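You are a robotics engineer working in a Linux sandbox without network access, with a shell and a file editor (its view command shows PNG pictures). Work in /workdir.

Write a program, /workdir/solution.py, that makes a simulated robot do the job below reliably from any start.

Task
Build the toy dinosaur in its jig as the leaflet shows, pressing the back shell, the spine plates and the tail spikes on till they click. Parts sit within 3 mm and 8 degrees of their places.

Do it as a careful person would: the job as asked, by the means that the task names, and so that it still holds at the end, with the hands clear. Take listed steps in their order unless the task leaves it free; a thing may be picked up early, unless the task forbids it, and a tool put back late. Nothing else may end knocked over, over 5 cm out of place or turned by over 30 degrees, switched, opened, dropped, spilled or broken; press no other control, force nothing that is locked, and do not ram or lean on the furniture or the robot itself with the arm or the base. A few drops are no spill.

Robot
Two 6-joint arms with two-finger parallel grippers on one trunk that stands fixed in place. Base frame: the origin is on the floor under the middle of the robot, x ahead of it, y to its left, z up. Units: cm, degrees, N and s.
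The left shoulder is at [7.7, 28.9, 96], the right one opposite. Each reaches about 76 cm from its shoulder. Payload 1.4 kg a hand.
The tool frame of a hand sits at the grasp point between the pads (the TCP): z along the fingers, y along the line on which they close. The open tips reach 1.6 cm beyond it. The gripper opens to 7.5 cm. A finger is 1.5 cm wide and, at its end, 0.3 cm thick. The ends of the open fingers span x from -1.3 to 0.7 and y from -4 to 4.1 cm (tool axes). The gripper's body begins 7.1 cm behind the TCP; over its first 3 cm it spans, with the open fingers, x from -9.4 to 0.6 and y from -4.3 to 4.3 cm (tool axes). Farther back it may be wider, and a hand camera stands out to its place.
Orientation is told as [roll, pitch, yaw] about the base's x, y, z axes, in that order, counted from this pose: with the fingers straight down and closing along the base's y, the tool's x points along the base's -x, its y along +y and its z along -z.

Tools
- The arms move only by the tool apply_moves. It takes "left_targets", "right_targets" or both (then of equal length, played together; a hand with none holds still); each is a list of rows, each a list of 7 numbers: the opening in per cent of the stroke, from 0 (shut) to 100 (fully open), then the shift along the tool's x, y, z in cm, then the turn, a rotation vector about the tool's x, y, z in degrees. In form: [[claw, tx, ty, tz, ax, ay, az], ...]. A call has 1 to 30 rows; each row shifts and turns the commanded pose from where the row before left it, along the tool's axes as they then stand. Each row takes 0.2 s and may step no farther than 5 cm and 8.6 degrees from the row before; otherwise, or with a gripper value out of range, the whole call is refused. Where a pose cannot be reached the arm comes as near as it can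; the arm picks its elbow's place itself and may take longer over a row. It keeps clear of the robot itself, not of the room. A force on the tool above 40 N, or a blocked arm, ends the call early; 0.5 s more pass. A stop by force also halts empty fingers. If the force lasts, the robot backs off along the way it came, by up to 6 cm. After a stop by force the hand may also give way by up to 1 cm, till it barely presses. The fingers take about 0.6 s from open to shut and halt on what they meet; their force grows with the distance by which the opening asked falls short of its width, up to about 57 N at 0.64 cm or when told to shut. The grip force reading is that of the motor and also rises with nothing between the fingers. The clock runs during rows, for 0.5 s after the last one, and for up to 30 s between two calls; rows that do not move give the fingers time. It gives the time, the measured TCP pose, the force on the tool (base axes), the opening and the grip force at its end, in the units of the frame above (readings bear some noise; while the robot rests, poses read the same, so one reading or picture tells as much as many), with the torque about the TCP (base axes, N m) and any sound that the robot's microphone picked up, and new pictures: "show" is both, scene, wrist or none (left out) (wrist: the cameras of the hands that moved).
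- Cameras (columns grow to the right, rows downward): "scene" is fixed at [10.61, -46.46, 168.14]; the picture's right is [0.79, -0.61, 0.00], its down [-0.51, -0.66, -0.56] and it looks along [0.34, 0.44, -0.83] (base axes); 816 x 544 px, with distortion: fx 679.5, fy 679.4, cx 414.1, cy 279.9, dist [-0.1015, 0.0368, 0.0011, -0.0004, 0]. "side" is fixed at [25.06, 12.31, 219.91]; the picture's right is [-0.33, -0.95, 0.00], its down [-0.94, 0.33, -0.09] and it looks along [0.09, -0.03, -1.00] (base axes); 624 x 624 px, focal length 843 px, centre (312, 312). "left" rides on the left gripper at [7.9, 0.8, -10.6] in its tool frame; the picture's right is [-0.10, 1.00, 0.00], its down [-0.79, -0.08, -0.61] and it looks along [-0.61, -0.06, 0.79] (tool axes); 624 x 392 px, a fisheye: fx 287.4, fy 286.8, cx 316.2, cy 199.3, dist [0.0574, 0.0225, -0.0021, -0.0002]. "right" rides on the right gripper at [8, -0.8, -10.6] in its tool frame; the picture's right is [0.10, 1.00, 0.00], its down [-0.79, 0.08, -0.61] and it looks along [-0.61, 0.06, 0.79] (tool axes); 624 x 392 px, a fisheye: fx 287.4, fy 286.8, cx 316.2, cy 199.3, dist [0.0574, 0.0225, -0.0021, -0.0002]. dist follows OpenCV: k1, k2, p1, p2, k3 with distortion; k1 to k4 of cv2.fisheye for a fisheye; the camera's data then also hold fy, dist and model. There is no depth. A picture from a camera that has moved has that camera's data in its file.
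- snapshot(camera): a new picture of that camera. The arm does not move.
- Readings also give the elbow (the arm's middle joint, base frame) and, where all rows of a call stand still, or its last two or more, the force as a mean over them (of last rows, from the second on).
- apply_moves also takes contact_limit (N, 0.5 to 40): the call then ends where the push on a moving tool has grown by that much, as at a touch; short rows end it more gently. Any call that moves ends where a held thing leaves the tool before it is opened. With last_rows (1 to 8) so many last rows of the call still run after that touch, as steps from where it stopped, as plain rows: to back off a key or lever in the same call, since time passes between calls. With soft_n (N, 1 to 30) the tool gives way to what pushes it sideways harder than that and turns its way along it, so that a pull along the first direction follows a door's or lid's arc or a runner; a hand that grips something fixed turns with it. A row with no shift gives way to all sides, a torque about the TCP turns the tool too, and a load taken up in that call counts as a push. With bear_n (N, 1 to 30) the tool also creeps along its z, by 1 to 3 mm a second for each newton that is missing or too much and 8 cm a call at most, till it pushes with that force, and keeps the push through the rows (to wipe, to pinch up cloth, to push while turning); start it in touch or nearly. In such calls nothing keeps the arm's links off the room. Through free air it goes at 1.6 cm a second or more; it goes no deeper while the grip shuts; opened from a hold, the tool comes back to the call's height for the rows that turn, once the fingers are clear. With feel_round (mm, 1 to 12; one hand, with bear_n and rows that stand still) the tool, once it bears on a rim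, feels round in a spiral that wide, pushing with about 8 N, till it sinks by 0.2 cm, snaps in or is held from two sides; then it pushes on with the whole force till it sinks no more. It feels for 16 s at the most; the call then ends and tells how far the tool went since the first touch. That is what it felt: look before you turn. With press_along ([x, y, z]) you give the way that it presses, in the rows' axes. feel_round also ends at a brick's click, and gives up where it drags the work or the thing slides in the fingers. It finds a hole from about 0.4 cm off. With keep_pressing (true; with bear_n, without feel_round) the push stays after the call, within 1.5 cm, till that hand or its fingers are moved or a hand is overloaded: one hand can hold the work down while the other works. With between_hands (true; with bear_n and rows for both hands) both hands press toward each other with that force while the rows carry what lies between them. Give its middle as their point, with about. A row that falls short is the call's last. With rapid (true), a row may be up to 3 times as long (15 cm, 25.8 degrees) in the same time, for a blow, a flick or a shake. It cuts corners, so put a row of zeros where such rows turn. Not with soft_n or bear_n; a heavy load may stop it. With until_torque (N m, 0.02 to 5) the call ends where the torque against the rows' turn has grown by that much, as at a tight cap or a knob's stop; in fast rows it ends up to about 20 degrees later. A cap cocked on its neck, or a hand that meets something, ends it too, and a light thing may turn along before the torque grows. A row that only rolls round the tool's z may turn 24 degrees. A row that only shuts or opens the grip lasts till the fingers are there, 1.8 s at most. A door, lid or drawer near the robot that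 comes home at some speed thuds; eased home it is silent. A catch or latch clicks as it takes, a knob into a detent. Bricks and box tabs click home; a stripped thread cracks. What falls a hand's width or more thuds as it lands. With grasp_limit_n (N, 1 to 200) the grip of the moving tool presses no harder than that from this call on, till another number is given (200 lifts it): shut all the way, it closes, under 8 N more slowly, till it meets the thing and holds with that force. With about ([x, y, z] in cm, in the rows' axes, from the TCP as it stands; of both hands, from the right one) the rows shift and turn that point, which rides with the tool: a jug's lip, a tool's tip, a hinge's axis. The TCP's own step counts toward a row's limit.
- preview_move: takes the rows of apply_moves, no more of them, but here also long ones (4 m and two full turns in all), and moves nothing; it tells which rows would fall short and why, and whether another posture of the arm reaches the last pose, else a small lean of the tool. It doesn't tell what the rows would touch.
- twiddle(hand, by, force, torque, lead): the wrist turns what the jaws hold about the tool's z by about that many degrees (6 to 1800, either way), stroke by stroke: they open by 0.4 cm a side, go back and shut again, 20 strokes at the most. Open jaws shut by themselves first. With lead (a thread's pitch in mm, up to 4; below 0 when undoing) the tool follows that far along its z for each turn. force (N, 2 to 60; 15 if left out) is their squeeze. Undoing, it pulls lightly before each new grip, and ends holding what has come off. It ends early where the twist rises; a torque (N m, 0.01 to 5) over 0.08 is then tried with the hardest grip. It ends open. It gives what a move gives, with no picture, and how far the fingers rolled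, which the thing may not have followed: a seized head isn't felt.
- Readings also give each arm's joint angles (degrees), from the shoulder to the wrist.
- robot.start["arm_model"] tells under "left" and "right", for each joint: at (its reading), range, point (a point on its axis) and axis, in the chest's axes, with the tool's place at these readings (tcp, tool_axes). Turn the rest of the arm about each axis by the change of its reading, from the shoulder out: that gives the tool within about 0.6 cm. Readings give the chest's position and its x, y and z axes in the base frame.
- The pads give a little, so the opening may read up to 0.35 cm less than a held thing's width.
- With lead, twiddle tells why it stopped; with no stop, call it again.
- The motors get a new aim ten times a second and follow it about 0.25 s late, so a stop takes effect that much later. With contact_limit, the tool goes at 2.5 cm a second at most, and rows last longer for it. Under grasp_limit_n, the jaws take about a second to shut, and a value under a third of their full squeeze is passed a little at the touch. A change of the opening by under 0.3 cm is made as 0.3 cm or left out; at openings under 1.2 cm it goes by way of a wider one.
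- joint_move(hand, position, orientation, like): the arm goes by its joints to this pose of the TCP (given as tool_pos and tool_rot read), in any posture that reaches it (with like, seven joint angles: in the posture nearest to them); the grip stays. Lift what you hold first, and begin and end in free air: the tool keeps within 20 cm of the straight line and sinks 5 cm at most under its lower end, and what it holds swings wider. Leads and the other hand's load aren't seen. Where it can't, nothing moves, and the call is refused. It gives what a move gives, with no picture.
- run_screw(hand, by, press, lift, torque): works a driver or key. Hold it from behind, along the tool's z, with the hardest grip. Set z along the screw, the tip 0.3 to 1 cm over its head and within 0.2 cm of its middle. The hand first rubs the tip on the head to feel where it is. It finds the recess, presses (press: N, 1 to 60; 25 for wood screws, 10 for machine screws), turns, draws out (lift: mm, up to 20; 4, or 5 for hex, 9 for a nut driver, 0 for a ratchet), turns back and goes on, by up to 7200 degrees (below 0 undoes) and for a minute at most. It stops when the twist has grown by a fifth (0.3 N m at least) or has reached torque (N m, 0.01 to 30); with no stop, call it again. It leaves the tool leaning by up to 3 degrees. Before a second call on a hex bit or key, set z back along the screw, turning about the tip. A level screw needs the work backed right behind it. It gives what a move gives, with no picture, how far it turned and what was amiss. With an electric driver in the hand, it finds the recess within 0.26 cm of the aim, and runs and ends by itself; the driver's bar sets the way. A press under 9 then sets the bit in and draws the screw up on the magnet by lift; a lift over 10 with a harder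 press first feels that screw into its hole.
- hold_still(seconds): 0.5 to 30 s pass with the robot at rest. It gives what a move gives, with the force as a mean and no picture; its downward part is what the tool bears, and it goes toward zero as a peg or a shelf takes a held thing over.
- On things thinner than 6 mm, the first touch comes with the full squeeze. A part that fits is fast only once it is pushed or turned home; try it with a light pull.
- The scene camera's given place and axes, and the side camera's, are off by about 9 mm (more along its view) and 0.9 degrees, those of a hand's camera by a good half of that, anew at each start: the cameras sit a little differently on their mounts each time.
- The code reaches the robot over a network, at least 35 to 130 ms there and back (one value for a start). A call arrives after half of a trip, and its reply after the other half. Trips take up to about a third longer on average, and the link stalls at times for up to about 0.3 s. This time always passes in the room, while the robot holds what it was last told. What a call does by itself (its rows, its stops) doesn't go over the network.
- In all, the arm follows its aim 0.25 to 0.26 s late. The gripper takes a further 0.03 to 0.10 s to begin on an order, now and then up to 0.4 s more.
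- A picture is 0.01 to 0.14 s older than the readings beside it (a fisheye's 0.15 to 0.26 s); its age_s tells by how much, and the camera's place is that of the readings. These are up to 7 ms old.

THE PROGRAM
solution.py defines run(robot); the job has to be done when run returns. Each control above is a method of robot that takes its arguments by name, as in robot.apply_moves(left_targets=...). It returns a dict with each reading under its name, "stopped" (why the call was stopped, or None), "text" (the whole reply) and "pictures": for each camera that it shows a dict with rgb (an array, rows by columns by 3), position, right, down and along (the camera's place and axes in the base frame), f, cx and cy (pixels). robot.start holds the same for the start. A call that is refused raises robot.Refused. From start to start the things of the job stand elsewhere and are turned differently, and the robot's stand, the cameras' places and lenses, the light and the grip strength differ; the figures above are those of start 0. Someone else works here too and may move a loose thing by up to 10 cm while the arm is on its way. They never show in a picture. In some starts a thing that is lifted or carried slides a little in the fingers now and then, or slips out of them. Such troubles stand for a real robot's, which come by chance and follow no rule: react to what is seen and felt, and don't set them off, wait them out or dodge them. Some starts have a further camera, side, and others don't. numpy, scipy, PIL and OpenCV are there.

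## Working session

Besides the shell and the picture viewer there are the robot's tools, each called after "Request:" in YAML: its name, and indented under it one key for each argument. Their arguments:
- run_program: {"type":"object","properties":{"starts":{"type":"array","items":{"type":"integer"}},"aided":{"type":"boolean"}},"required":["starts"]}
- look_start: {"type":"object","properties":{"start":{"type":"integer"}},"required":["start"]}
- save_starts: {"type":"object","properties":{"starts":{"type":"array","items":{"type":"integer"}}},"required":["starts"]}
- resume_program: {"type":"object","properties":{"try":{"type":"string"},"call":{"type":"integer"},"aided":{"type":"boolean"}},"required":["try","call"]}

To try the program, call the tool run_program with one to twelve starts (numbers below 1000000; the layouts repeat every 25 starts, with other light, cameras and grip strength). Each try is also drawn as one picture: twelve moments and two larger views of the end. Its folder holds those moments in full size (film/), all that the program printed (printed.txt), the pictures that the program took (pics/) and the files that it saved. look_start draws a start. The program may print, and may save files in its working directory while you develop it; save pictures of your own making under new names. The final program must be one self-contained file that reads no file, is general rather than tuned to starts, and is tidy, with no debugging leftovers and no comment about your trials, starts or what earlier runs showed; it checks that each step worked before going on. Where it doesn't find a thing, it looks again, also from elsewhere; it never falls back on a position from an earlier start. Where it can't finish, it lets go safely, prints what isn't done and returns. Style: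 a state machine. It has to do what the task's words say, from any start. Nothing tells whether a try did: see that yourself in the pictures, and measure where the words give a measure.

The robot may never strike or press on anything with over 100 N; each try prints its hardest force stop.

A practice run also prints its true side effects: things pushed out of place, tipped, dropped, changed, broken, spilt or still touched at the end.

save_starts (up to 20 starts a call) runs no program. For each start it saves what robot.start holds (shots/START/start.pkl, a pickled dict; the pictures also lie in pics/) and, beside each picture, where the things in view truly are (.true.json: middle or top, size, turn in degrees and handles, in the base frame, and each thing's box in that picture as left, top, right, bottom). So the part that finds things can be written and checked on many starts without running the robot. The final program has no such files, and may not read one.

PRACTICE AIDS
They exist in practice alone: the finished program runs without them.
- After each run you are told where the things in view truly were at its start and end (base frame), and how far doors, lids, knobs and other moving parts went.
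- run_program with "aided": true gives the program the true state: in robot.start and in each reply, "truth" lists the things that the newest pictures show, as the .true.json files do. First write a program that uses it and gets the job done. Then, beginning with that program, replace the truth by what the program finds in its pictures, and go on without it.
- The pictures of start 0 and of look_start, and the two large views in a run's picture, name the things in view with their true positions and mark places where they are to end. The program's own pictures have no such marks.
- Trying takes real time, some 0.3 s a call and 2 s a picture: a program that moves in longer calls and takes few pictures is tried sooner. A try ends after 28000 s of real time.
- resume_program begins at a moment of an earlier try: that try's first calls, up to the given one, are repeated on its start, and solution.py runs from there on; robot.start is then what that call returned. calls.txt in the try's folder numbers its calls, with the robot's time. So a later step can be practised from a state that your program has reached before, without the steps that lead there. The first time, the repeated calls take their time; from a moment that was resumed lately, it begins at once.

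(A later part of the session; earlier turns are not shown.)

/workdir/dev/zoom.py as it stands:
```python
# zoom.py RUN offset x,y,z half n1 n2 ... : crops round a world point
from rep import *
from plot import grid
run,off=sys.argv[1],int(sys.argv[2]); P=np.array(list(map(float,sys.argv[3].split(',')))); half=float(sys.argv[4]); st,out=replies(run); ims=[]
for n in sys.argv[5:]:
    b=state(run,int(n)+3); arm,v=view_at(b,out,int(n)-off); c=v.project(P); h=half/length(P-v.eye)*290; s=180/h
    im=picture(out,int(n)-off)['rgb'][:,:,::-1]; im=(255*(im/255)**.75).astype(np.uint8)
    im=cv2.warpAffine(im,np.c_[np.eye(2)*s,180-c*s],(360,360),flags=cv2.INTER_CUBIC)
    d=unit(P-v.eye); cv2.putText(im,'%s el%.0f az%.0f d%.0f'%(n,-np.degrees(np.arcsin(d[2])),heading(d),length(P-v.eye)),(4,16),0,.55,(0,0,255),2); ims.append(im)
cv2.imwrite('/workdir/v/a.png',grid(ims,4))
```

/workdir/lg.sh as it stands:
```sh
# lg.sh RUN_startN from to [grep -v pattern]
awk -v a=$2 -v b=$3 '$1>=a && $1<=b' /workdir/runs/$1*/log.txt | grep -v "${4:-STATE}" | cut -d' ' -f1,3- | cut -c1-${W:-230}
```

```bash
cd /workdir && grep -n "spike" src/b1_models.py; sed -n '/^def make_spike/,/^$/p' src/b1_models.py; for r in runs/034_start{35,37,39,41,43,44}; do echo $r; grep -h "PLAN tail spike" $r/log.txt | cut -c1-170; done
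```

```text
167:def make_spike():
185:          "tail": make_tail(), "spike": make_spike(), "small plate": make_plate(0.94, 1.89, YELLOW),
187:COUNTS = {"belly": 1, "back": 1, "leg": 4, "head": 1, "tail": 1, "spike": 4,
196:         "spike": [X, (0.966, 0, 0.258)], **{kind: [Y] for kind in PLATES}}
201:    step = 15 if kind == "spike" else 360 if kind in ("leg", "head", "tail") else 180
209:            angle_between(frame[:3, 2], other[:3, 2]) if kind == "spike" else turn)
def make_spike():
    """The origin is the middle of the shoulder over the pin."""
    body = np.vstack([level(z, r, r) for z, r in ((0, 0.6), (0.9, 0.6), (2.58, 0.15))])
    return Shape([(body, CREAM), (np.vstack([level(z, 0.2, 0.2, 2, 8) for z in (0.1, -0.63)]), CREAM)])

runs/034_start35
1133 1224s PLAN tail spike right cost 9.8 from [ 13.9 -42.    0.6] to tail spike [ 0. -0.  0.]  [[0.0, 1.0, 0.0], [0.87, 0.0, -0.5], [-1.11, 0.0, 1.56]]
1232 1339s PLAN tail spike right cost 9.9 from [ -7.1 -46.2   0.6] to tail spike [-0.  0.  0.]  [[0.0, -1.0, 0.0], [0.87, 0.0, -0.5], [-1.11, 0.0, 1.56]]
1298 1418s PLAN tail spike right cost 14.4 from [  8.1 -15.9   0.6] to None [9.8 1.  0.6]  [[0.0, -1.0, 0.0], [1.0, 0.0, 0.0], [-1.28, 0.0, 0.82]]
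1330 1479s PLAN tail spike right cost 10.2 from [ 9.9 -0.2  0.6] to tail spike [-0.  0.  0.]  [[0.0, 1.0, 0.0], [0.87, 0.0, -0.5], [-1.11, 0.0, 1.56]]
1397 1564s PLAN tail spike right cost 36.0 from [  2.5 -33.7   0.6] to None [ 10.  -17.    0.6] rough [[-0.29, -0.83, 0.48], [0.95, -0.18, 0.26], [-1.43, 0.24, 0.93]]
1442 1625s PLAN tail spike right cost 20.9 from [  9.6 -15.    0.6] to None [  9.5 -15.2   0.8]  [[0.0, -1.0, 0.0], [0.97, 0.0, 0.26], [-1.24, 0.0, 0.49]]
1477 1685s PLAN tail spike right cost 16.4 from [ 10.2 -16.1   0.6] to None [9.5 4.8 0.6]  [[0.0, 1.0, 0.0], [1.0, 0.0, 0.0], [-1.28, 0.0, 0.82]]
1510 1742s PLAN tail spike right cost 16.1 from [10.1  3.8  0.6] to None [-11.  -40.8   0.6]  [[0.0, 1.0, 0.0], [1.0, 0.0, 0.0], [-1.28, 0.0, 0.82]]
1545 1807s PLAN tail spike right cost 15.7 from [-10.5 -39.8   0.6] to None [ 10.  -17.    0.6]  [[0.0, 1.0, 0.0], [0.99, 0.0, 0.13], [-1.27, 0.0, 0.65]]
1580 1861s PLAN tail spike right cost 16.5 from [  9.8 -15.8   0.6] to None [9.5 4.8 0.6]  [[0.0, 1.0, 0.0], [0.99, 0.0, 0.13], [-1.27, 0.0, 0.65]]
1617 1924s PLAN tail spike right cost 16.1 from [10.   3.8  0.6] to None [-11.  -40.8   0.6]  [[0.0, 1.0, 0.0], [1.0, 0.0, 0.0], [-1.28, 0.0, 0.82]]
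1650 1982s PLAN tail spike right cost 15.7 from [-10.4 -39.9   0.6] to None [ 10.  -17.    0.6]  [[0.0, 1.0, 0.0], [0.99, 0.0, 0.13], [-1.27, 0.0, 0.65]]
1685 2033s PLAN tail spike right cost 16.5 from [ 10.  -15.8   0.6] to None [9.5 4.8 0.6]  [[0.0, 1.0, 0.0], [1.0, 0.0, 0.0], [-1.28, 0.0, 0.82]]
runs/034_start37
1295 1532s PLAN tail spike right cost 11.7 from [-13.8 -27.1   0.6] to tail spike [0. 0. 0.]  [[0.0, -1.0, 0.0], [0.79, 0.0, -0.61], [-1.02, 0.0, 1.69]]
1301 1545s PLAN tail spike left cost 13.1 from [-13.8 -27.1   0.6] to tail spike [0. 0. 0.]  [[0.0, 1.0, 0.0], [0.87, 0.0, -0.5], [-1.11, 0.0, 1.56]]
1308 1555s PLAN tail spike left cost 13.1 from [-13.8 -27.1   0.6] to tail spike [0. 0. 0.]  [[0.0, 1.0, 0.0], [0.87, 0.0, -0.5], [-1.11, 0.0, 1.56]]
1375 1647s PLAN tail spike right cost 10.3 from [ 14.6 -27.7   0.6] to tail spike [0. 0. 0.]  [[0.0, -1.0, 0.0], [0.87, 0.0, -0.5], [-1.11, 0.0, 1.56]]
1446 1740s PLAN tail spike right cost 10.9 from [ -0.1 -42.5   0.6] to tail spike [0. 0. 0.]  [[0.0, -1.0, 0.0], [0.87, 0.0, -0.5], [-1.11, 0.0, 1.56]]
1516 1832s PLAN tail spike right cost 14.1 from [ -8.  -26.2   0.6] to None [-11.1 -15.2   0.6]  [[0.0, 1.0, 0.0], [1.0, 0.0, 0.0], [-1.28, 0.0, 0.82]]
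1549 1899s PLAN tail spike right cost 10.2 from [-10.9 -16.2   0.6] to tail spike [0. 0. 0.]  [[0.0, 1.0, 0.0], [0.87, 0.0, -0.5], [-1.11, 0.0, 1.56]]
runs/034_start39
1166 1244s PLAN tail spike right cost 9.6 from [-17.3 -25.1   0.6] to tail spike [0. 0. 0.]  [[0.0, 1.0, 0.0], [0.79, 0.0, -0.61], [-1.02, 0.0, 1.69]]
1275 1368s PLAN tail spike right cost 12.4 from [ -8.9 -45.1   0.6] to tail spike [ 0.  0. -0.]  [[0.0, -1.0, 0.0], [0.87, 0.0, -0.5], [-1.11, 0.0, 1.56]]
1348 1450s PLAN tail spike right cost 14.3 from [  8.  -49.4  -0.2] to None [-10.5  -7.    0.6]  [[0.0, -1.0, 0.0], [0.99, 0.0, 0.13], [-1.27, 0.0, 0.65]]
1396 1538s PLAN tail spike left cost 9.6 from [-13.1  -8.1   0.6] to tail spike [0. 0. 0.]  [[0.0, 1.0, 0.0], [0.87, 0.0, -0.5], [-1.11, 0.0, 1.56]]
1469 1627s PLAN tail spike right cost 17.3 from [ 17.3 -30.6  -0.2] to None [-10.8 -24.9   0.6] rough [[0.0, 0.96, 0.28], [0.98, 0.05, -0.17], [-1.26, -0.06, 1.03]]
1492 1673s PLAN tail spike right cost 19.4 from [ 17.4 -30.5  -0.2] to None [-10.  -20.8   0.6] rough [[0.18, -0.98, 0.05], [0.98, 0.19, 0.08], [-1.48, -0.24, 0.65]]
1539 1748s PLAN tail spike left cost 9.4 from [-10.4 -20.1   0.6] to tail spike [0. 0. 0.]  [[0.0, -1.0, 0.0], [0.87, 0.0, -0.5], [-1.11, 0.0, 1.56]]
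runs/034_start41
1299 1402s PLAN tail spike right cost 13.9 from [-13.9 -32.5   0.6] to None [-13.  -11.    0.6]  [[0.0, -1.0, 0.0], [1.0, 0.0, 0.0], [-1.28, 0.0, 0.82]]
1345 1489s PLAN tail spike left cost 13.9 from [-10.6 -12.1   0.6] to None [-10.5  -3.    0.6]  [[0.0, 1.0, 0.0], [1.0, 0.0, 0.0], [-1.28, 0.0, 0.82]]
1380 1558s PLAN tail spike left cost 14.4 from [-10.6  -4.2   0.6] to None [ -9.7 -19.5   0.6]  [[0.0, 1.0, 0.0], [0.99, 0.0, 0.13], [-1.27, 0.0, 0.65]]
1418 1622s PLAN tail spike left cost 14.4 from [-10.8 -20.1   0.6] to None [-13.   -7.    0.6]  [[0.0, 1.0, 0.0], [0.99, 0.0, 0.13], [-1.27, 0.0, 0.65]]
1453 1684s PLAN tail spike left cost 14.4 from [-13.   -8.2   0.6] to None [-12.5 -19.2   0.6]  [[0.0, 1.0, 0.0], [0.99, 0.0, 0.13], [-1.27, 0.0, 0.65]]
1487 1745s PLAN tail spike left cost 9.9 from [-13.3 -19.8   0.6] to tail spike [ 0. -0.  0.]  [[0.0, 1.0, 0.0], [0.87, 0.0, -0.5], [-1.11, 0.0, 1.56]]
1605 1871s PLAN tail spike right cost 13.8 from [ 10.9 -44.3   0.6] to tail spike [ 0.  0. -0.]  [[0.0, -1.0, 0.0], [0.87, 0.0, -0.5], [-1.11, 0.0, 1.56]]
1675 1952s PLAN tail spike right cost 14.9 from [  6.1 -49.6  -0.2] to None [-10.5 -33.    0.6]  [[0.0, 1.0, 0.0], [0.97, 0.0, 0.26], [-1.24, 0.0, 0.49]]
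1707 2003s PLAN tail spike left cost 10.0 from [-10.6 -32.1   0.6] to tail spike [0. 0. 0.]  [[0.0, -1.0, 0.0], [0.87, 0.0, -0.5], [-1.11, 0.0, 1.56]]
1785 2094s PLAN tail spike left cost 21.0 from [ 13.  -13.6   0.6] to None [-13.   -9.    0.6] rough [[0.19, -0.94, 0.27], [0.97, 0.23, 0.12], [-1.49, -0.29, 0.67]]
1827 2167s PLAN tail spike left cost 14.2 from [-13.   -8.1   0.6] to None [-10.5  -3.    0.6]  [[0.0, -1.0, 0.0], [0.99, 0.0, 0.13], [-1.27, 0.0, 0.65]]
1862 2237s PLAN tail spike left cost 9.6 from [-10.5  -4.    0.6] to tail spike [0. 0. 0.]  [[0.0, 1.0, 0.0], [0.87, 0.0, -0.5], [-1.11, 0.0, 1.56]]
runs/034_start43
1280 1550s PLAN tail spike left cost 8.9 from [ 14.7 -18.4   0.7] to tail spike [0. 0. 0.]  [[0.0, -1.0, 0.0], [0.71, 0.0, -0.71], [-0.91, 0.0, 1.78]]
1526 1888s PLAN tail spike right cost 10.3 from [ 18.1 -42.9  -0.2] to tail spike [ 0.  0. -0.]  [[0.0, -1.0, 0.0], [0.87, 0.0, -0.5], [-1.11, 0.0, 1.56]]
1597 1985s PLAN tail spike right cost 13.9 from [ 14.5 -34.1   0.6] to None [ -2.5 -43.2   0.6]  [[0.0, 1.0, 0.0], [0.97, 0.0, 0.26], [-1.24, 0.0, 0.49]]
1635 2044s PLAN tail spike right cost 9.1 from [ -2.  -44.1   0.6] to tail spike [ 0. -0.  0.]  [[0.0, 1.0, 0.0], [0.87, 0.0, -0.5], [-1.11, 0.0, 1.56]]
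1734 2171s PLAN tail spike right cost 14.4 from [ 14.4 -50.5  -0.2] to None [-10.5 -33.    0.6]  [[0.0, -1.0, 0.0], [0.99, 0.0, 0.13], [-1.27, 0.0, 0.65]]
1770 2231s PLAN tail spike right cost 9.4 from [-10.5 -31.9   0.6] to tail spike [0. 0. 0.]  [[0.0, 1.0, 0.0], [0.87, 0.0, -0.5], [-1.11, 0.0, 1.56]]
runs/034_start44
1334 1617s PLAN tail spike left cost 9.3 from [-10.9 -38.7   0.6] to tail spike [-0. -0.  0.]  [[0.0, 1.0, 0.0], [0.87, 0.0, -0.5], [-1.11, 0.0, 1.56]]
1436 1748s PLAN tail spike left cost 13.5 from [ -6.2 -32.    0.6] to None [-2.  19.   0.6]  [[0.0, 1.0, 0.0], [1.0, 0.0, 0.0], [-1.28, 0.0, 0.82]]
1470 1821s PLAN tail spike left cost 9.5 from [-2.1 20.   0.6] to tail spike [ 0. -0.  0.]  [[0.0, 1.0, 0.0], [0.87, 0.0, -0.5], [-1.11, 0.0, 1.56]]
1569 1941s PLAN tail spike right cost 16.1 from [ -3.9 -41.8   0.6] to None [ -2.  -43.    0.6] rough [[0.0, 0.0, -1.0], [1.0, 0.0, 0.0], [-1.28, -0.0, 0.97]]
1608 2007s PLAN tail spike right cost 9.7 from [ -2.1 -44.    0.6] to tail spike [0. 0. 0.]  [[0.0, 1.0, 0.0], [0.87, 0.0, -0.5], [-1.11, 0.0, 1.56]]
1680 2098s PLAN tail spike right cost 18.4 from [ 19.9 -29.6  -0.2] to None [ -1.5 -43.2   0.6] rough [[0.07, 0.96, -0.27], [0.99, -0.09, -0.08], [-1.27, 0.12, 0.3]]
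1722 2168s PLAN tail spike right cost 9.6 from [ -2.1 -44.3   0.6] to tail spike [0. 0. 0.]  [[0.0, 1.0, 0.0], [0.87, 0.0, -0.5], [-1.11, 0.0, 1.56]]
```

```bash
cd /workdir && W=190 bash lg.sh 034_start35 1477 1580 | cut -c1-190 | head -60; sed -n '/^class Part/,/^class Scene/p' src/g_scene.py; sed -n '/def nearest_rest/,/^$/p' src/g_scene.py
```

```text
1477  look#1477 0.76 [0.1 -0.1 -1.0|0.1 0.0 -0.1] | spike 0.81 [2.0 -0.7 -0.0|-0.1 -0.0 -1.2]
1477 PLAN tail spike right cost 16.4 from [ 10.2 -16.1   0.6] to None [9.5 4.8 0.6]  [[0.0, 1.0, 0.0], [1.0, 0.0, 0.0], [-1.28, 0.0, 0.82]]
1480  look#1480 0.82 [0.4 0.2 0.5|-0.1 -0.1 0.2] | spike 0.72 [0.1 -0.2 0.0|0.1 0.0 0.1]
1489  look#1489 0.82 [-0.6 0.2 0.2|0.0 0.1 -0.0] | spike 0.67 [0.2 -0.1 -0.0|-0.0 -0.0 -0.2]
1492   lower -15,5,117 -22,0,57 6,4,42 6,3,24 1,-1,9 1,-2,9 0,-2,-1 -8,0,51 -7,-0,19 -16,-5,7 -20,-6,-1
1492   at grasp [-2.0 -0.6 -0.1|0.0 0.1 -0.0]
1493   width 1.06 of 1.2 force 49.6
1494  look#1494 0.80 [-0.1 -0.1 -0.1|-0.0 0.0 0.0] | spike 0.55 [-1.6 -1.1 0.0|-0.1 -0.1 -0.0]
1494   grasp [-0.4 0.0 -1.0|-0.1 -0.1 -0.0] glimpse [-0.1 0.0 0.1|0.1 -0.6 0.0]
1499  look#1499 0.69 [-1.0 0.7 0.6|0.2 0.2 0.1]
1499   held 0.60 [-0.1 -0.0 0.4|-0.0 -0.0 -0.7] w 1.06
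1504   down [-0.6 -0.7 -0.1|-0.4 0.1 -0.0]
1510  look#1510 0.67 [-0.3 -0.9 -1.2|-0.1 0.1 0.0] | spike 0.61 [0.5 -2.4 -0.4|12.9 7.6 0.7]
1510 PLAN tail spike right cost 16.1 from [10.1  3.8  0.6] to None [-11.  -40.8   0.6]  [[0.0, 1.0, 0.0], [1.0, 0.0, 0.0], [-1.28, 0.0, 0.82]]
1513  look#1513 0.68 [-1.0 0.1 -0.1|-0.0 0.2 0.0] | spike 0.66 [0.0 -0.7 -0.0|0.1 0.0 -0.1]
1520  look#1520 0.67 [0.0 0.1 0.8|-0.0 -0.0 -0.0] | spike 0.64 [0.0 -0.0 0.0|-0.0 -0.0 -0.3]
1525   lower 1,0,111 33,17,107 -9,-8,25 -23,-18,-13 -22,-15,46 -3,-6,17 -3,-0,12 -2,-1,8 1,-0,7 -1,-1,1
1525   at grasp [-0.1 -0.1 0.1|0.3 0.4 -0.1]
1526   width 1.06 of 1.2 force 49.8
1527  look#1527 0.66 [-0.1 0.2 0.2|0.0 0.0 -0.0] | spike 0.47 [-0.1 -0.1 0.0|-0.0 0.0 0.7]
1527   grasp [-0.3 -0.0 0.3|0.0 -0.5 -0.8] glimpse [0.2 -0.0 -0.3|0.2 0.7 -0.1]
1533  look#1533 0.82 [0.1 -0.1 -0.2|-0.1 -0.1 -0.0]
1533   held 0.52 [-0.0 -0.0 0.7|-0.0 -0.9 -0.0] w 1.06
1539   down [-1.1 0.3 0.0|0.3 0.2 0.3]
1545  look#1545 0.81 [0.5 0.1 -0.1|-0.0 -0.2 0.0] | spike 0.78 [0.2 1.6 -0.4|-12.9 7.5 0.1]
1545 PLAN tail spike right cost 15.7 from [-10.5 -39.8   0.6] to None [ 10.  -17.    0.6]  [[0.0, 1.0, 0.0], [0.99, 0.0, 0.13], [-1.27, 0.0, 0.65]]
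1548  look#1548 0.79 [0.6 -0.5 0.3|-0.1 -0.2 -0.2] | spike 0.69 [0.1 0.2 -0.0|-0.0 0.0 0.6]
1557  look#1557 0.83 [0.2 -0.1 0.0|-0.0 -0.1 -0.0] | spike 0.69 [-0.0 -0.2 0.0|0.1 -0.1 -1.2]
1562   lower -16,2,114 0,-1,71 2,-2,29 -0,0,18 -2,1,4 -3,2,4 -3,2,-9 -1,3,41 -2,3,23 -9,4,8 -10,4,8 3,2,4 11,-0,2
1562   at grasp [1.1 -0.0 0.2|-0.5 -0.6 -0.1]
1563   width 1.06 of 1.2 force 50.1
1564  look#1564 0.82 [0.0 -0.1 -0.0|-0.0 -0.1 -0.0] | spike 0.43 [0.9 -0.7 -0.0|0.0 0.0 0.5]
1564   grasp [0.6 -0.1 -0.1|-0.7 -0.2 -0.7] glimpse [0.0 -0.0 -0.0|-0.0 -0.6 0.0]
1569  look#1569 0.68 [-0.1 -0.5 -0.2|-0.1 0.1 -0.0]
1569   held 0.60 [0.1 0.1 0.2|0.1 2.6 0.5] w 1.06
1574   down [-1.7 0.5 0.2|0.0 0.3 0.0]
1580  look#1580 0.66 [-0.4 -0.1 -1.0|-0.0 0.2 -0.0] | spike 0.56 [-2.5 2.4 -0.4|-15.1 -0.1 1.0]
1580 PLAN tail spike right cost 16.5 from [  9.8 -15.8   0.6] to None [9.5 4.8 0.6]  [[0.0, 1.0, 0.0], [0.99, 0.0, 0.13], [-1.27, 0.0, 0.65]]
    def nearest_rest(self, part, downs=None):
        return min(self.resting(part, downs), key=lambda frame: length(twist_between(frame, part.pose, part.pivot)[:3]))
```

```bash
cd /workdir && cat src/g_scene.py; cd dev; python3 zoom.py 034_start35 0 9.8,4.2,0.6 3 1499 1510 1513 1520 1527 && echo ok
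```

```text
# ---------------------------------------------------------------- the scene

ROUND_ABOUT = np.array([0 * X, -X, Y, X, -Y])


def neutral_balance(rgb):
    """The colour cast of a picture, judged by its nearly grey parts."""
    rgb = rgb[::3, ::3].reshape(-1, 3).astype(float)
    colours, cast = chroma(rgb[(rgb.mean(1) > 90) & (rgb.mean(1) < 235)]), np.zeros(2)
    for radius in (0.2, 0.12, 0.07, 0.05):
        near = np.linalg.norm(colours - cast, axis=1) < radius
        if near.sum() > 50:
            cast = np.median(colours[near], 0)
    return cast


def rough_jig_position(pictures, bench):
    """Where the jig's origin lies in the base frame, roughly, by the colours of mat and jig."""
    cell, height = 0.5, 72.8
    ground = flat(np.mgrid[0:90:cell, -95:95:cell].reshape(2, -1).T, height)
    patch = flat(np.mgrid[-22:22:cell, -54:46:cell].reshape(2, -1).T, 0)
    painted = first_hit(bench, 500 * Z, unit(patch - 500 * Z))[1].reshape(88, 200)
    score = 0
    for picture in pictures:
        view = View(picture, camera_pose(picture), neutral_balance(picture["rgb"]))
        pixels = view.project(ground).reshape(180, 380, 2)
        colours = view.sample(pixels)
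        seen = view.contains(pixels) & (colours.mean(2) > 70)
        for paint, weight in ((MAT, 1), (BLUE, 3)):
            match = ((paint_match(colours, paint) - 0.3) * seen).astype(np.float32)
            score += weight * cv2.matchTemplate(match, (painted == paint) - np.float32(0.3), cv2.TM_CCORR)
    x, y = np.unravel_index(np.argmax(score), score.shape)
    return np.array([x * cell + 22, y * cell - 95 + 54, height])


def leaflet_pose(views):
    """The pose that puts the leaflet's dark picture, seen from above, where the views show it."""
    def on_page(*rows):
        spots = np.vstack([np.linspace(*row) for row in rows])
        return np.c_[0.5 * spots[:, 1], -spots[:, 0], 0.866 * spots[:, 1]]

    dark = on_page(((1.5, 2.8), (18.7, 2.8), 8), ((1.5, 7.5), (18.7, 7.5), 8), ((-16.8, 5.9), (-4.5, 2.6), 5),
                   ((1.4, 4), (1.4, 6.5), 3), ((18.8, 4), (18.8, 6.5), 3))
    light = on_page(((1.5, 1.8), (18.7, 1.8), 8), ((1.5, 8.5), (18.7, 8.5), 8), ((-16.8, 4.4), (-6, 1.8), 5),
                    ((0.4, 4), (0.4, 6.5), 3), ((19.8, 4), (19.8, 6.5), 3))
    shades = [np.where(v.open_pixels, np.log(v.image.mean(2) + 10), np.nan).astype(np.float32) for v in views]
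    best = np.array([22.0, 0, 0])
    for span in ((9, 14, 12), (1, 1.2, 2)):
        tries = best + np.array(list(itertools.product(*map(np.linspace, -np.array(span), span, (25, 31, 11)))))
        frames = np.array([pose((x, y, TABLE_Z), rotation(Z * yaw)) for x, y, yaw in tries])
        score = 0
        for view, shade in zip(views, shades):
            a, b = (cv2.remap(shade, view.project(carry(frames, points)).astype(np.float32), None,
                              cv2.INTER_NEAREST, borderValue=np.nan) for points in (light, dark))
            score += np.nansum(np.clip(a - b, -0.5, 0.5), axis=1)
        best = tries[np.argmax(score)]
    return frames[np.argmax(score)] if score.max() > 12 else None


class Scene:
    """What is known of the table and the things on it."""

    def __init__(self):
        self.bench = make_bench()
        self.leaflet = Body(make_leaflet((4.5, 6, 0)), pose((20, -2, TABLE_Z)), "leaflet")
        self.fixtures = [self.leaflet, WALL, TRAY]
        self.parts, self.last_seen = [], []
        self.flops = []  # (arm, pose of its tool) where something has gone wrong
        self.steps = make_steps()
        self.sites = [*itertools.chain(*self.steps), *make_rack_slots()]

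    def bodies(self, *without):
        return [*self.bench, *self.fixtures, *(part for part in self.parts if part not in without)]

    def missing(self):
        return [kind for kind, count in COUNTS.items() if sum(part.name == kind for part in self.parts) < count]

    def overlaps(self, part):
        skin = carry(part.pose, part.shape.skin)
        return any(other.shape.clearance(carry(inverse(other.pose), skin), 0).min() < -0.35
                   for other in self.bodies(part) if other is not self.bench[1])

    def ground(self, points):
        """The height of the table or the bench under each point."""
        eye = 2000 * Z
        rays = unit(np.atleast_2d(points) - eye)
        return np.maximum(eye[2] + rays[:, 2] * first_hit(self.bench, eye, rays)[0], TABLE_Z).round(1)

    def resting(self, part, downs=None):
        """The nearest poses in which a part lies flat, one for each level under it."""
        down = max((part.pose[:3, :3] @ unit(d) for d in downs or RESTS[part.name]), key=lambda d: -d[2])
        frame = twisted(part.pose, np.r_[0, 0, 0, turn_onto(down, -Z)], part.centre)
        skin, bottom = carry(frame, part.shape.skin), carry(frame, part.shape.corners)[:, 2].min()
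        return [shifted(frame, Z * (h - bottom)) for h in np.unique(self.ground(skin[skin[:, 2] < bottom + 0.5]))]

    def nearest_rest(self, part, downs=None):
        return min(self.resting(part, downs), key=lambda frame: length(twist_between(frame, part.pose, part.pivot)[:3]))

    def seems_flat(self, part):
        """Whether a loose part is near a flat pose; it has to be nearer where it might lean on a step."""
        rest = self.nearest_rest(part)
        skin, twist = carry(rest, part.shape.skin), twist_between(part.pose, rest, part.pivot)
        steps = np.ptp(self.ground(skin[skin[:, 2] < skin[:, 2].min() + 1.2])) > 0
        return abs(twist[2]) < 0.3 and length(twist[3:]) < (3.5 if steps else 9)

    def measure(self, part, views, reaches=(8, 4), most=150):
        """Fits a loose part to the views. Returns how well they bear that out."""
        pairs, bodies, rests = [(v, part) for v in views if v.faces(part)], self.bodies(), self.resting(part)
        part.prior = (blend(rests[0], rests[-1], 0.5), stiffness([1, 1, 0.5 if len(rests) > 1 else 0.2], [5, 5, 15]))
        outlines = fit(pairs, [part], bodies, reaches, most)
        part.lies_flat = self.seems_flat(part)
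        if part.lies_flat:
            part.prior = (self.nearest_rest(part), stiffness([1, 1, 0.015], [0.4, 0.4, 15]))
            outlines = fit(pairs, [part], bodies, (5, 3), most)
        return support(outlines)

    def locate(self, view, bodies):
        """Fits the view to the bench. Returns how well the picture bears that out."""
        pairs, start = [(view, body) for body in self.bench], view.pose
        spread = np.sqrt(np.diag(np.linalg.inv(view.prior[1])))
        if spread.max() < 0.5:
            quality = support(fit(pairs, [view], bodies, (8, 4)))
            if quality > 0.45:
                return quality
        lost = spread[:3].max() > 1.2
        for shift in ROUND_ABOUT if lost else ROUND_ABOUT[:1]:
            view.pose = shifted(start, 3 * shift)
            pan_onto(view, self.bench, bodies, 20 if shift.any() else 50)
            quality = (least_support if lost else support)(fit(pairs, [view], bodies, (20, 10, 5, 4)))
            if quality > 0.45:
                break
        return quality

    def expectation(self, part, view):
        """The prior of a part's pose. Its height and tilt follow from what it rests on; a low view can't tell its range."""
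        if part.site is not None:
            return part.site.pose if part.name in ("spike", *PLATES) else part.site.ideal, stiffness(*PLAY[part.name])
        if part.lies_flat:
            sight = unit(part.centre - view.eye)
            spread = [0.4 * sight[2] ** 2 + 0.01, 0.4, 0.015]
            return self.nearest_rest(part), stiffness(spread, [0.4, 0.4, 5], rotation(Z * heading(sight)))
        return part.pose, stiffness([0.3, 0.3, 0.08], 3)

    def track(self, part, view, bodies):
        """Fits a known part, with all that is fast on it, to a view. It may have slid in its place, or rolled."""
        starts, fits, reaches = [part.pose], [], (10, 5)
        part.lies_flat = part.site is None and (part.lies_flat or self.seems_flat(part))
        if part.name == "spike" and part.lies_flat:
            rests = [self.nearest_rest(part, [down]) for down in RESTS[part.name]]
            starts += [rest @ pose(Y * roll) for rest in rests for roll in (0, -0.6, 0.6)]
        if part.site is not None:
            starts, reaches = [shifted(self.expectation(part, view)[0], Y * slide) for slide in (0, -0.2, 0.2)], (6, 4)
        pairs, bias = [(view, other) for other in self.parts if other.root is part], 0.08 * (part.site is None)
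        for part.pose in starts:
            part.prior = self.expectation(part, view)
            fits.append((support(fit(pairs, [part], bodies, reaches)), part.pose, part.prior))
        part.quality, part.pose, part.prior = max(fits, key=lambda found: found[0] + bias * (found is fits[0]))

    def refine(self, view, parts, bodies):
        """Fits these parts, those that they sit on, and the view itself."""
        hosts = [part.site.host.part for part in parts if part.root is part and part.site and part.site.host]
        before = {part.root: part.root.pose for part in (*hosts, *parts)}
        for part in before:
            self.track(part, view, bodies)
            if part.quality < 0.35:
                part.pose = before[part]
        seen = [part for part in before if part.quality >= 0.35]
        if seen:
            pairs = [(view, body) for body in self.bench + [part for part in self.parts if part.root in seen]]
            view.quality = support(fit(pairs, [view, *seen], bodies, (4, 3)))
        return before  # dev

    def has_moved(self, part, view, motion):
        """Whether a part, with all that is fast on it, fits a view better if it has moved like this."""
        before, pairs = part.pose, [(view, other) for other in self.parts if other.root is part]
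        part.pose = motion @ before
        part.prior = (part.pose, stiffness([0.4, 0.4, 0.25], 6))
        quality = support(fit(pairs, [part], self.bodies(), (12, 6, 4)))
        note('  lifted? %.2f %.2f' % (part.quality, quality), show(twist_between(before, part.pose, part.pivot)))  # dev
        moved = quality > part.quality + 0.05 and part.centre[2] > carry(before, part.shape.centre)[2] + 0.4
        part.pose = before
        return moved

    def look(self, arm, *parts):
        """Takes a picture, and corrects by it the poses of the hand and of these parts."""
        view, bodies = arm.view(), self.bodies() + gripper(arm.partner.pose, arm.partner.width)
        view.quality = self.locate(view, bodies)
        self.before = {part: part.pose for part in self.parts}  # dev
        self.refine(view, parts, bodies)
        prior = arm.pose  # dev
        if view.quality > 0.45:
            arm.calibration.learn(view.pose @ inverse(arm.mount), view.covariance)
        view.pose = arm.pose @ arm.mount
        belief(self, arm)  # dev
        note(' look#%d %.2f' % (pictures(), view.quality), show(twist_between(prior, arm.pose)), *('| %s %.2f %s' % (p.name, p.quality, show(twist_between(f, p.pose, p.pivot))) for p, f in self.before.items() if p in parts and p.root is p or p.root is p and p is not arm.held and np.abs(p.pose - f).max() > 1e-6))  # dev
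        return view

    def forget(self, part):
        self.last_seen.append(part.centre * [1, 1, 0])
        part.move_to(part.pose)
        self.parts.remove(part)

    def is_gone(self, view, part):
        """Whether a view plainly shows that a part is not where it was."""
        pixels = np.argwhere(cv2.erode(view.covered_by([part]), np.ones((3, 3))) & view.open_pixels)[:, ::-1]
        if len(pixels) < 60 or unit(view.eye - part.centre)[2] < 0.35:
            return False
        pixels = pixels[::len(pixels) // 200 + 1]
        free = first_hit([part, *self.bodies(part), *view.screens], view.eye, view.rays(pixels))[2] == 0
        return free.mean() > 0.7 and paint_match(view.sample(pixels[None, free])[0], part.paint).mean() < 0.2

    def review(self, view, *without):
        """Forgets the loose parts that have been moved. Returns whether there were any."""
        gone = [part for part in self.parts
                if part not in without and not part.fixed and view.faces(part, 35) and self.is_gone(view, part)]
        for part in gone:
            note('GONE', part.name, part.centre)  # dev
            self.forget(part)
        return bool(gone)

    def balance_colours(self, arm, view):
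        """Sets a camera's colour balance by the mat in one of its pictures."""
        points = flat(np.mgrid[-16:15:1.5, -46:38:1.5].reshape(2, -1).T)
        pixels = view.project(points)
        seen = view.contains(pixels) & (first_hit(self.bench + view.blockers, view.eye, unit(points - view.eye))[1] == MAT)
        arm.balance = arm.balance + np.median(chroma(view.sample(pixels[None, seen])[0]), 0) - MAT_CHROMA
ok
```

View /workdir/v/a.png

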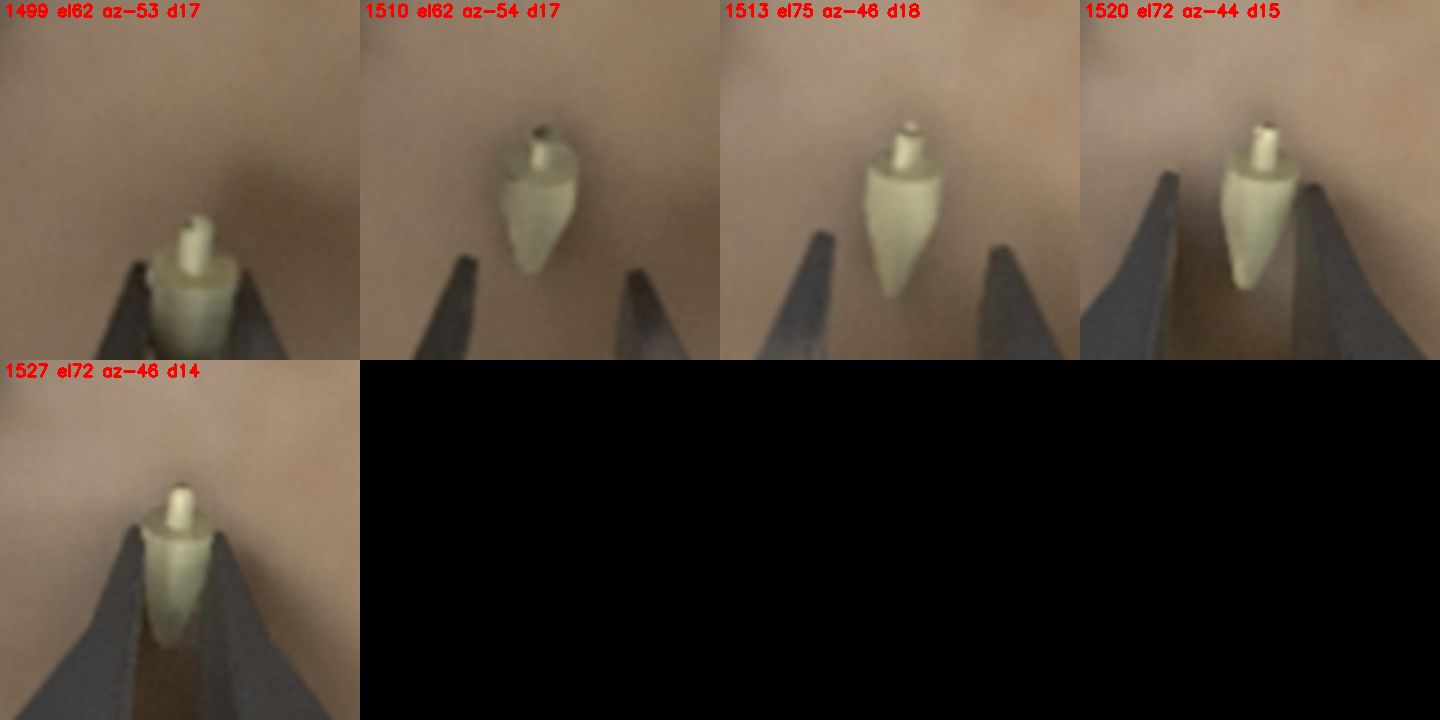

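```bash
cd /workdir && ls -t ex | head -8; cat ex/zlog.py ex/exp7.py; cat ex/$(ls -t ex | grep -v zlog | grep -v exp7 | head -1) | head -60
```

```text
zlog.py
exp7.py
exp9.py
exp8.py
exp6.py
exp5.py
exp4.py
exp3.py


# ---- development harness (not part of the final program)
import pickle, time, traceback, os, glob, io
np.set_printoptions(precision=2, suppress=True, linewidth=200)
_run = run
class Recorder:
    def __init__(self, robot):
        self.robot, self.start, self.Refused = robot, robot.start, robot.Refused
        self.file = open('replies.pkl', 'wb'); self.n = 0; self.pics = 0; self.log = open('log.txt', 'w'); self.time = 0
        pickle.dump(robot.start, self.file)
    def __getattr__(self, name):
        def call(**kw):
            if self.n > globals().get('LIMIT', 4500): raise RuntimeError('call limit')
            try: reply = getattr(self.robot, name)(**kw)
            except self.Refused as e:
                pickle.dump((name, kw, str(e)), self.file); note('REFUSED', name, str(e)[:200]); raise
            self.n += 1; self.pics += len(reply.get('pictures', {})); self.time = reply.get('time')
            slim = dict(reply); slim['pictures'] = {k: {a: (cv2.imencode('.png', b, [cv2.IMWRITE_PNG_COMPRESSION, 1])[1] if a == 'rgb' else b) for a, b in p.items()} for k, p in reply.get('pictures', {}).items()}
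            pickle.dump((name, kw, slim), self.file); self.file.flush()
            if reply.get('stopped') or reply.get('heard') or 'out of reach' in reply['text']:
                note('  !', name, reply.get('stopped'), reply.get('heard'), reply['text'][:reply['text'].find('time:')][:260].replace('\n', ' '))
            return reply
        return call
def note(*words):
    print('%d %.0fs' % (REC.n, REC.time or 0), *words, file=REC.log, flush=True)
def pictures(): return REC.n
def show(t): return '[%s|%s]' % (' '.join('%.1f' % (10 * v) for v in t[:3]), ' '.join('%.1f' % v for v in t[3:]))
class Saver(pickle.Pickler):
    def persistent_id(self, o):
        if o is REC: return ('robot',)
        if isinstance(o, type) and globals().get(o.__name__) is o: return ('class', o.__name__)
        if isinstance(o, Shape):
            for k, v in SHAPES.items():
                if v is o: return ('shape', k)
        if isinstance(o, dict) and 'pictures' in o and 'text' in o: return ('reply', {k: v for k, v in o.items() if k != 'pictures'})
class Loader(pickle.Unpickler):
    def persistent_load(self, p):
        return REC if p[0] == 'robot' else globals()[p[1]] if p[0] == 'class' else SHAPES[p[1]] if p[0] == 'shape' else p[1]
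def checkpoint(builder, state):
    note('STATE', state.__name__, 'cpu %.0f' % time.process_time())
    if state.__name__ in ('prepare', 'survey'): return
    with open('states.pkl', 'ab') as f:
        b = io.BytesIO(); Saver(b).dump(builder); pickle.dump((REC.n, REC.time, state.__name__, b.getvalue()), f)
def saved(path):
    with open(path, 'rb') as f:
        while True:
            try: yield pickle.load(f)
            except EOFError: return
def run(robot):
    global REC
    REC = Recorder(robot); t0 = time.time()
    try:
        if robot.start['time'] > 0:
            REC.time = robot.start['time']
            for path in sorted(glob.glob('/workdir/runs/*/states.pkl'), key=os.path.getmtime)[::-1]:
                hit = [s for s in saved(path) if abs(s[1] - REC.time) < .06]
                if hit:
                    builder = Loader(io.BytesIO(hit[0][3])).load()
                    if any(np.abs(np.array(robot.start[a.side + '_joint angles'])[MOTORS] - a.angles).max() > 1 for a in builder.arms): continue
                    for a in builder.arms: a.__dict__.setdefault('sounds', []); a.chain.__dict__.setdefault('usable', (np.maximum(a.chain.low + 0.5, [-180, -180, 21, -90, 10, -180]), a.chain.high - 0.5))
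                    for p in builder.scene.parts:
                        if 'pose' in p.__dict__: p.own_pose = p.__dict__.pop('pose')
                    for h in builder.hands.values(): h.lead = np.zeros(3); h.trace = []
                    for s in builder.scene.sites: s.__dict__.setdefault('snaps', s.__dict__.get('clicks'))
                    builder.__dict__.setdefault('may_press', True); builder.__dict__.setdefault('unchecked', False); builder.setbacks = 0; builder.move = builder.move if hit[0][2] in ('fetch', 'deliver') else None
                    if 'hack' in globals(): hack(builder, hit[0][0])
                    REC.n = hit[0][0]; builder.run(getattr(builder, hit[0][2])); break
            else: print('no checkpoint at', REC.time)
        else: _run(REC)
    except Exception: note(traceback.format_exc()); print(traceback.format_exc()[-200:])
    print('calls %d pics %d sim %.0f cpu %.0f wall %.0f' % (REC.n, REC.pics, REC.time or 0, time.process_time(), time.time() - t0))
def belief(scene, arm):
    with open('beliefs.pkl', 'ab') as f:
        pickle.dump((REC.n, arm.side, arm.pose, [(p.name, p.pose, p is arm.held, p.site and p.site.name, bool(p.fixed)) for p in scene.parts]), f)


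LIMIT = 3200
LIMIT = 1000
def hack(b, n):
    for s in b.scene.sites:
        if s.kind in PLATES: s.done = False
```

```bash
cd /workdir && sed -n 60,266p src/e_arm.py
```

```text
    def advance(self, angles):
        """Takes in a new reading."""
        moved, self.angles = angles - self.angles, angles
        self.play = np.clip(self.play + moved / GEAR_PLAY, -1, 1)
        keep = np.ones(len(self.covariance))
        keep[6:12] = np.exp(-np.abs(moved) / 10 - 0.02)
        self.flaws[1] *= keep[6:12]
        self.covariance *= np.outer(keep, keep)
        self.covariance[6:12, 6:12] += np.diag(self.DRIFT ** 2 * (1 - keep[6:12] ** 2))

    def _sensitivity(self):
        tool, shoulder = self.tool(self.angles), carry(self.base, self.chain.points[0])
        jacobian = np.kron(np.eye(2), self.base[:3, :3]) @ self.chain.jacobian(self.angles + self._bend(self.angles))[1]
        base = np.eye(6)
        base[:3, 3:] = np.radians(np.cross(np.eye(3), tool[:3, 3] - shoulder)).T
        return np.hstack([*(jacobian * term for term in self._terms(self.angles)), base,
                          np.kron(np.eye(2), tool[:3, :3])])

    def doubt(self):
        """The covariance of the tool's pose."""
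        sensitivity = self._sensitivity()
        return sensitivity @ self.covariance @ sensitivity.T

    def learn(self, tool, covariance):
        """Takes in the tool's pose as fitted to a picture, with doubt() as its prior."""
        doubt = self.doubt()
        gain = self.covariance @ self._sensitivity().T @ np.linalg.inv(doubt)
        self.covariance -= gain @ (doubt - covariance) @ gain.T
        for _ in range(3):
            step = gain @ twist_between(self.tool(self.angles), tool)
            self.flaws += step[:24].reshape(4, 6)
            self.base = twisted(self.base, step[24:30], carry(self.base, self.chain.points[0]))
            self.tip = self.tip @ pose(step[30:33], rotation(step[33:]))


def camera_pose(picture):
    left, _, right = np.linalg.svd(np.array([picture["right"], picture["down"], picture["along"]]).T)
    return pose(picture["position"], left @ right)


class Arm:
    """Moves one hand by its joints and keeps track of where it is and what it holds."""

    def __init__(self, robot, side, base):
        self.robot, self.side = robot, side
        self.chain = Chain(robot.start, side)
        self.calibration = Calibration(self.chain, base)
        self.mount = inverse(read_pose(robot.start, side)) @ camera_pose(robot.start["pictures"][side])
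        self.balance = np.zeros(2)
        self.opening = STROKE
        self.held = self.grasp = self.partner = None
        self.sag, self.drag = np.zeros(6), np.zeros(6)
        self.sounds = []
        self.read(robot.start)
        self.command = self.angles

    @property
    def angles(self):
        return self.calibration.angles

    @property
    def pose(self):
        """The tool's pose in the world, as last seen and carried on by the readings."""
        return self.calibration.tool(self.angles)

    @property
    def beam(self):
        return Body(BEAM, self.calibration.base)

    @property
    def snapped(self):
        return self.sounds[-1:] == ["snap"]

    def read(self, reply):
        self.reply, self.width = reply, reply[self.side + "_width"]
        self.sounds += re.findall("snap|pop", str(reply.get("heard")))
        rough = np.array(reply[self.side + "_joint angles"])[MOTORS]
        self.calibration.advance(self.chain.solve(read_pose(reply, self.side), rough)[0])
        if self.held is not None:
            self.held.pose = self.pose @ self.grasp

    def solve(self, goal):
        return self.calibration.solve(goal, self.angles)[0]

    def follow(self, postures, **options):
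        """Commands the joints through these postures. Returns whether they got to the last."""
        rows, reached = [], []
        for posture in np.clip(postures, *self.chain.usable):
            start = reached[-1] if reached else self.command
            count = 1
            while True:
                between = np.linspace(start, posture, count + 1)
                frames = self.chain.forward(between)
                steps = [inverse(a) @ b for a, b in zip(frames, frames[1:])]
                steps = np.array([np.r_[step[:3, 3], rotation_vector(step[:3, :3])] for step in steps])
                excess = (np.linalg.norm(steps.reshape(-1, 2, 3), axis=2) / [ROW_SHIFT, ROW_TURN]).max()
                excess = max(excess, np.abs(posture - start).max() / count / ROW_SWING)
                if excess <= 1:
                    break
                count = int(count * excess) + 1
            rows += [[100 * self.opening / STROKE, *step] for step in steps.round(5).tolist()]
            reached += list(between[1:])
        for first in range(0, len(rows), 30):
            self.read(self.robot.apply_moves(**{self.side + "_targets": rows[first:first + 30]},
                                             **{"show": "none", **options}))
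            self.command = reached[min(first + 30, len(rows)) - 1]
            if self.reply["stopped"] or "out of reach" in self.reply["text"]:
                self.command = self.angles + (0 if self.reply["stopped"] else self.sag)
                return False
        return True

    def resync(self):
        """In free air, makes the robot's commanded pose the one that is reckoned with here."""
        frame = self.chain.forward(self.command)
        rot = frame @ DOWN
        turns = np.degrees([np.arctan2(rot[2, 1], rot[2, 2]), -np.arcsin(rot[2, 0]), np.arctan2(rot[1, 0], rot[0, 0])])
        self.read(self.robot.joint_move(hand=self.side, position=frame[:3, 3].tolist(), orientation=turns.tolist(),
                                        like=np.insert(self.command, 2, 0).tolist()))

    def line(self, goal):
        """Postures along the straight line from the tool's pose to the goal."""
        twist = twist_between(self.pose, goal)
        count = int(max(length(twist[:3]) / 1.5, length(twist[3:]) / 6)) + 1
        return self.solve(np.array([blend(self.pose, goal, (k + 1) / count) for k in range(count)]))

    def go(self, postures, gain=0.5, **options):
        """Goes through the postures, commanding ahead by what the joints lose to friction and sag."""
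        commands, last = [], self.angles
        for posture in postures:
            self.drag = np.clip(self.drag + (posture - last) / 0.3, -1, 1)
            commands.append(posture + self.sag + self.drag * JOINT_FRICTION)
            last = posture
        arrived = self.follow(commands, **options)
        if arrived:
            self.sag = np.clip(self.sag + gain * (last - self.angles), -4, 4)
        return arrived

    def step(self, goal, **options):
        """Goes straight to a pose in the world."""
        return self.go(self.line(goal), **options)

    def jacobian(self, point):
        """The shift of a point of the tool, and its turn, per degree of each joint, in world axes."""
        tool, jacobian = self.chain.jacobian(self.angles)
        jacobian[:3] += np.radians(np.cross(jacobian[3:].T, tool[:3, :3] @ point)).T
        return np.kron(np.eye(2), self.calibration.base[:3, :3]) @ jacobian

    def fixing(self, twist, point):
        """The turns of the joints, mostly of the wrist's, that shift and yaw a point of the tool a little."""
        jacobian = self.jacobian(point)
        weighted = jacobian.T * FIX_WEIGHTS ** 2
        return np.linalg.solve(weighted @ jacobian + np.diag(RELUCTANCE ** 2), weighted @ twist)

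    def creep(self, twist, fix, point):
        """Moves the command on by a small twist, and by a fix that is left to the wrist.

        Shoulder and elbow stick and slip whenever they reverse, so they are kept going one way.
        """
        step = np.linalg.solve(self.jacobian(point), twist) + self.fixing(fix, point)
        drag, self.drag = self.drag, np.clip(self.drag + step / 0.3, -1, 1)
        return self.follow([self.command + step + (self.drag - drag) * JOINT_FRICTION])

    def pushing(self, force, point):
        """By how much the command must lead the joints to press with a force at a point of the tool."""
        return np.degrees(force @ self.jacobian(point)[:3]) / JOINT_STIFFNESS

    def give(self, postures):
        """For each posture, by how far the command must lead the tool for each newton that it presses down."""
        shifts = self.chain.jacobian(postures)[1][:, :3]
        return np.linalg.norm((shifts * (np.degrees(shifts[:, 2]) / JOINT_STIFFNESS)[:, None]).sum(2), axis=1)

    def swinging(self, shift, point):
        """The turns of the wrist's joints that shift a point of the tool sideways, whatever its height does."""
        jacobian = self.jacobian(point)[[0, 1, 5], 3:] * [[1], [1], [0.2]]
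        turns = np.linalg.solve(jacobian.T @ jacobian + 1e-3 * np.eye(3), jacobian.T @ np.r_[shift[:2], 0])
        return np.r_[0, 0, 0, turns]

    def push(self, force, point, turns=0.0):
        """Pushes straight down with a point of the tool, from wherever it has got to, while joints turn."""
        self.drag = np.clip(self.drag + turns / 0.3, -1, 1)
        goal = self.angles + turns + self.sag + self.drag * JOINT_FRICTION + self.pushing(-Z * force, point)
        return self.follow([(self.command + goal) / 2, goal])

    def grip(self, opening, **options):
        self.opening = float(np.clip(opening, 0, STROKE))
        return self.follow([self.command] * 2, **options)

    def view(self):
        """A new picture, from where the camera is believed to be."""
        self.follow([self.command], show="wrist")
        view = View(self.reply["pictures"][self.side], self.pose @ self.mount, self.balance)
        view.pivot = inverse(self.mount)[:3, 3]
        view.riders, view.screens = gripper(inverse(self.mount), self.width), [self.beam]
        view.prior = (view.pose, np.linalg.inv(self.calibration.doubt()))
        return view

    def calibrate_mount(self):
        """Finds where the camera sits on the hand, from the fingers at several openings."""
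        weights = stiffness(0.5, 0.4)
        for opening in (STROKE, 5.0, 3.0, 1.5):
            self.grip(opening)
            view = self.view()
            view.pose, view.riders, view.screens = self.mount, [], []
            view.prior = (self.mount, weights)
            fingers = gripper(np.eye(4), self.width)
            fit([(view, finger) for finger in fingers[:2]], [view], fingers, (20, 10, 4, 3))
            self.mount, weights = view.pose, np.linalg.inv(view.covariance)
```

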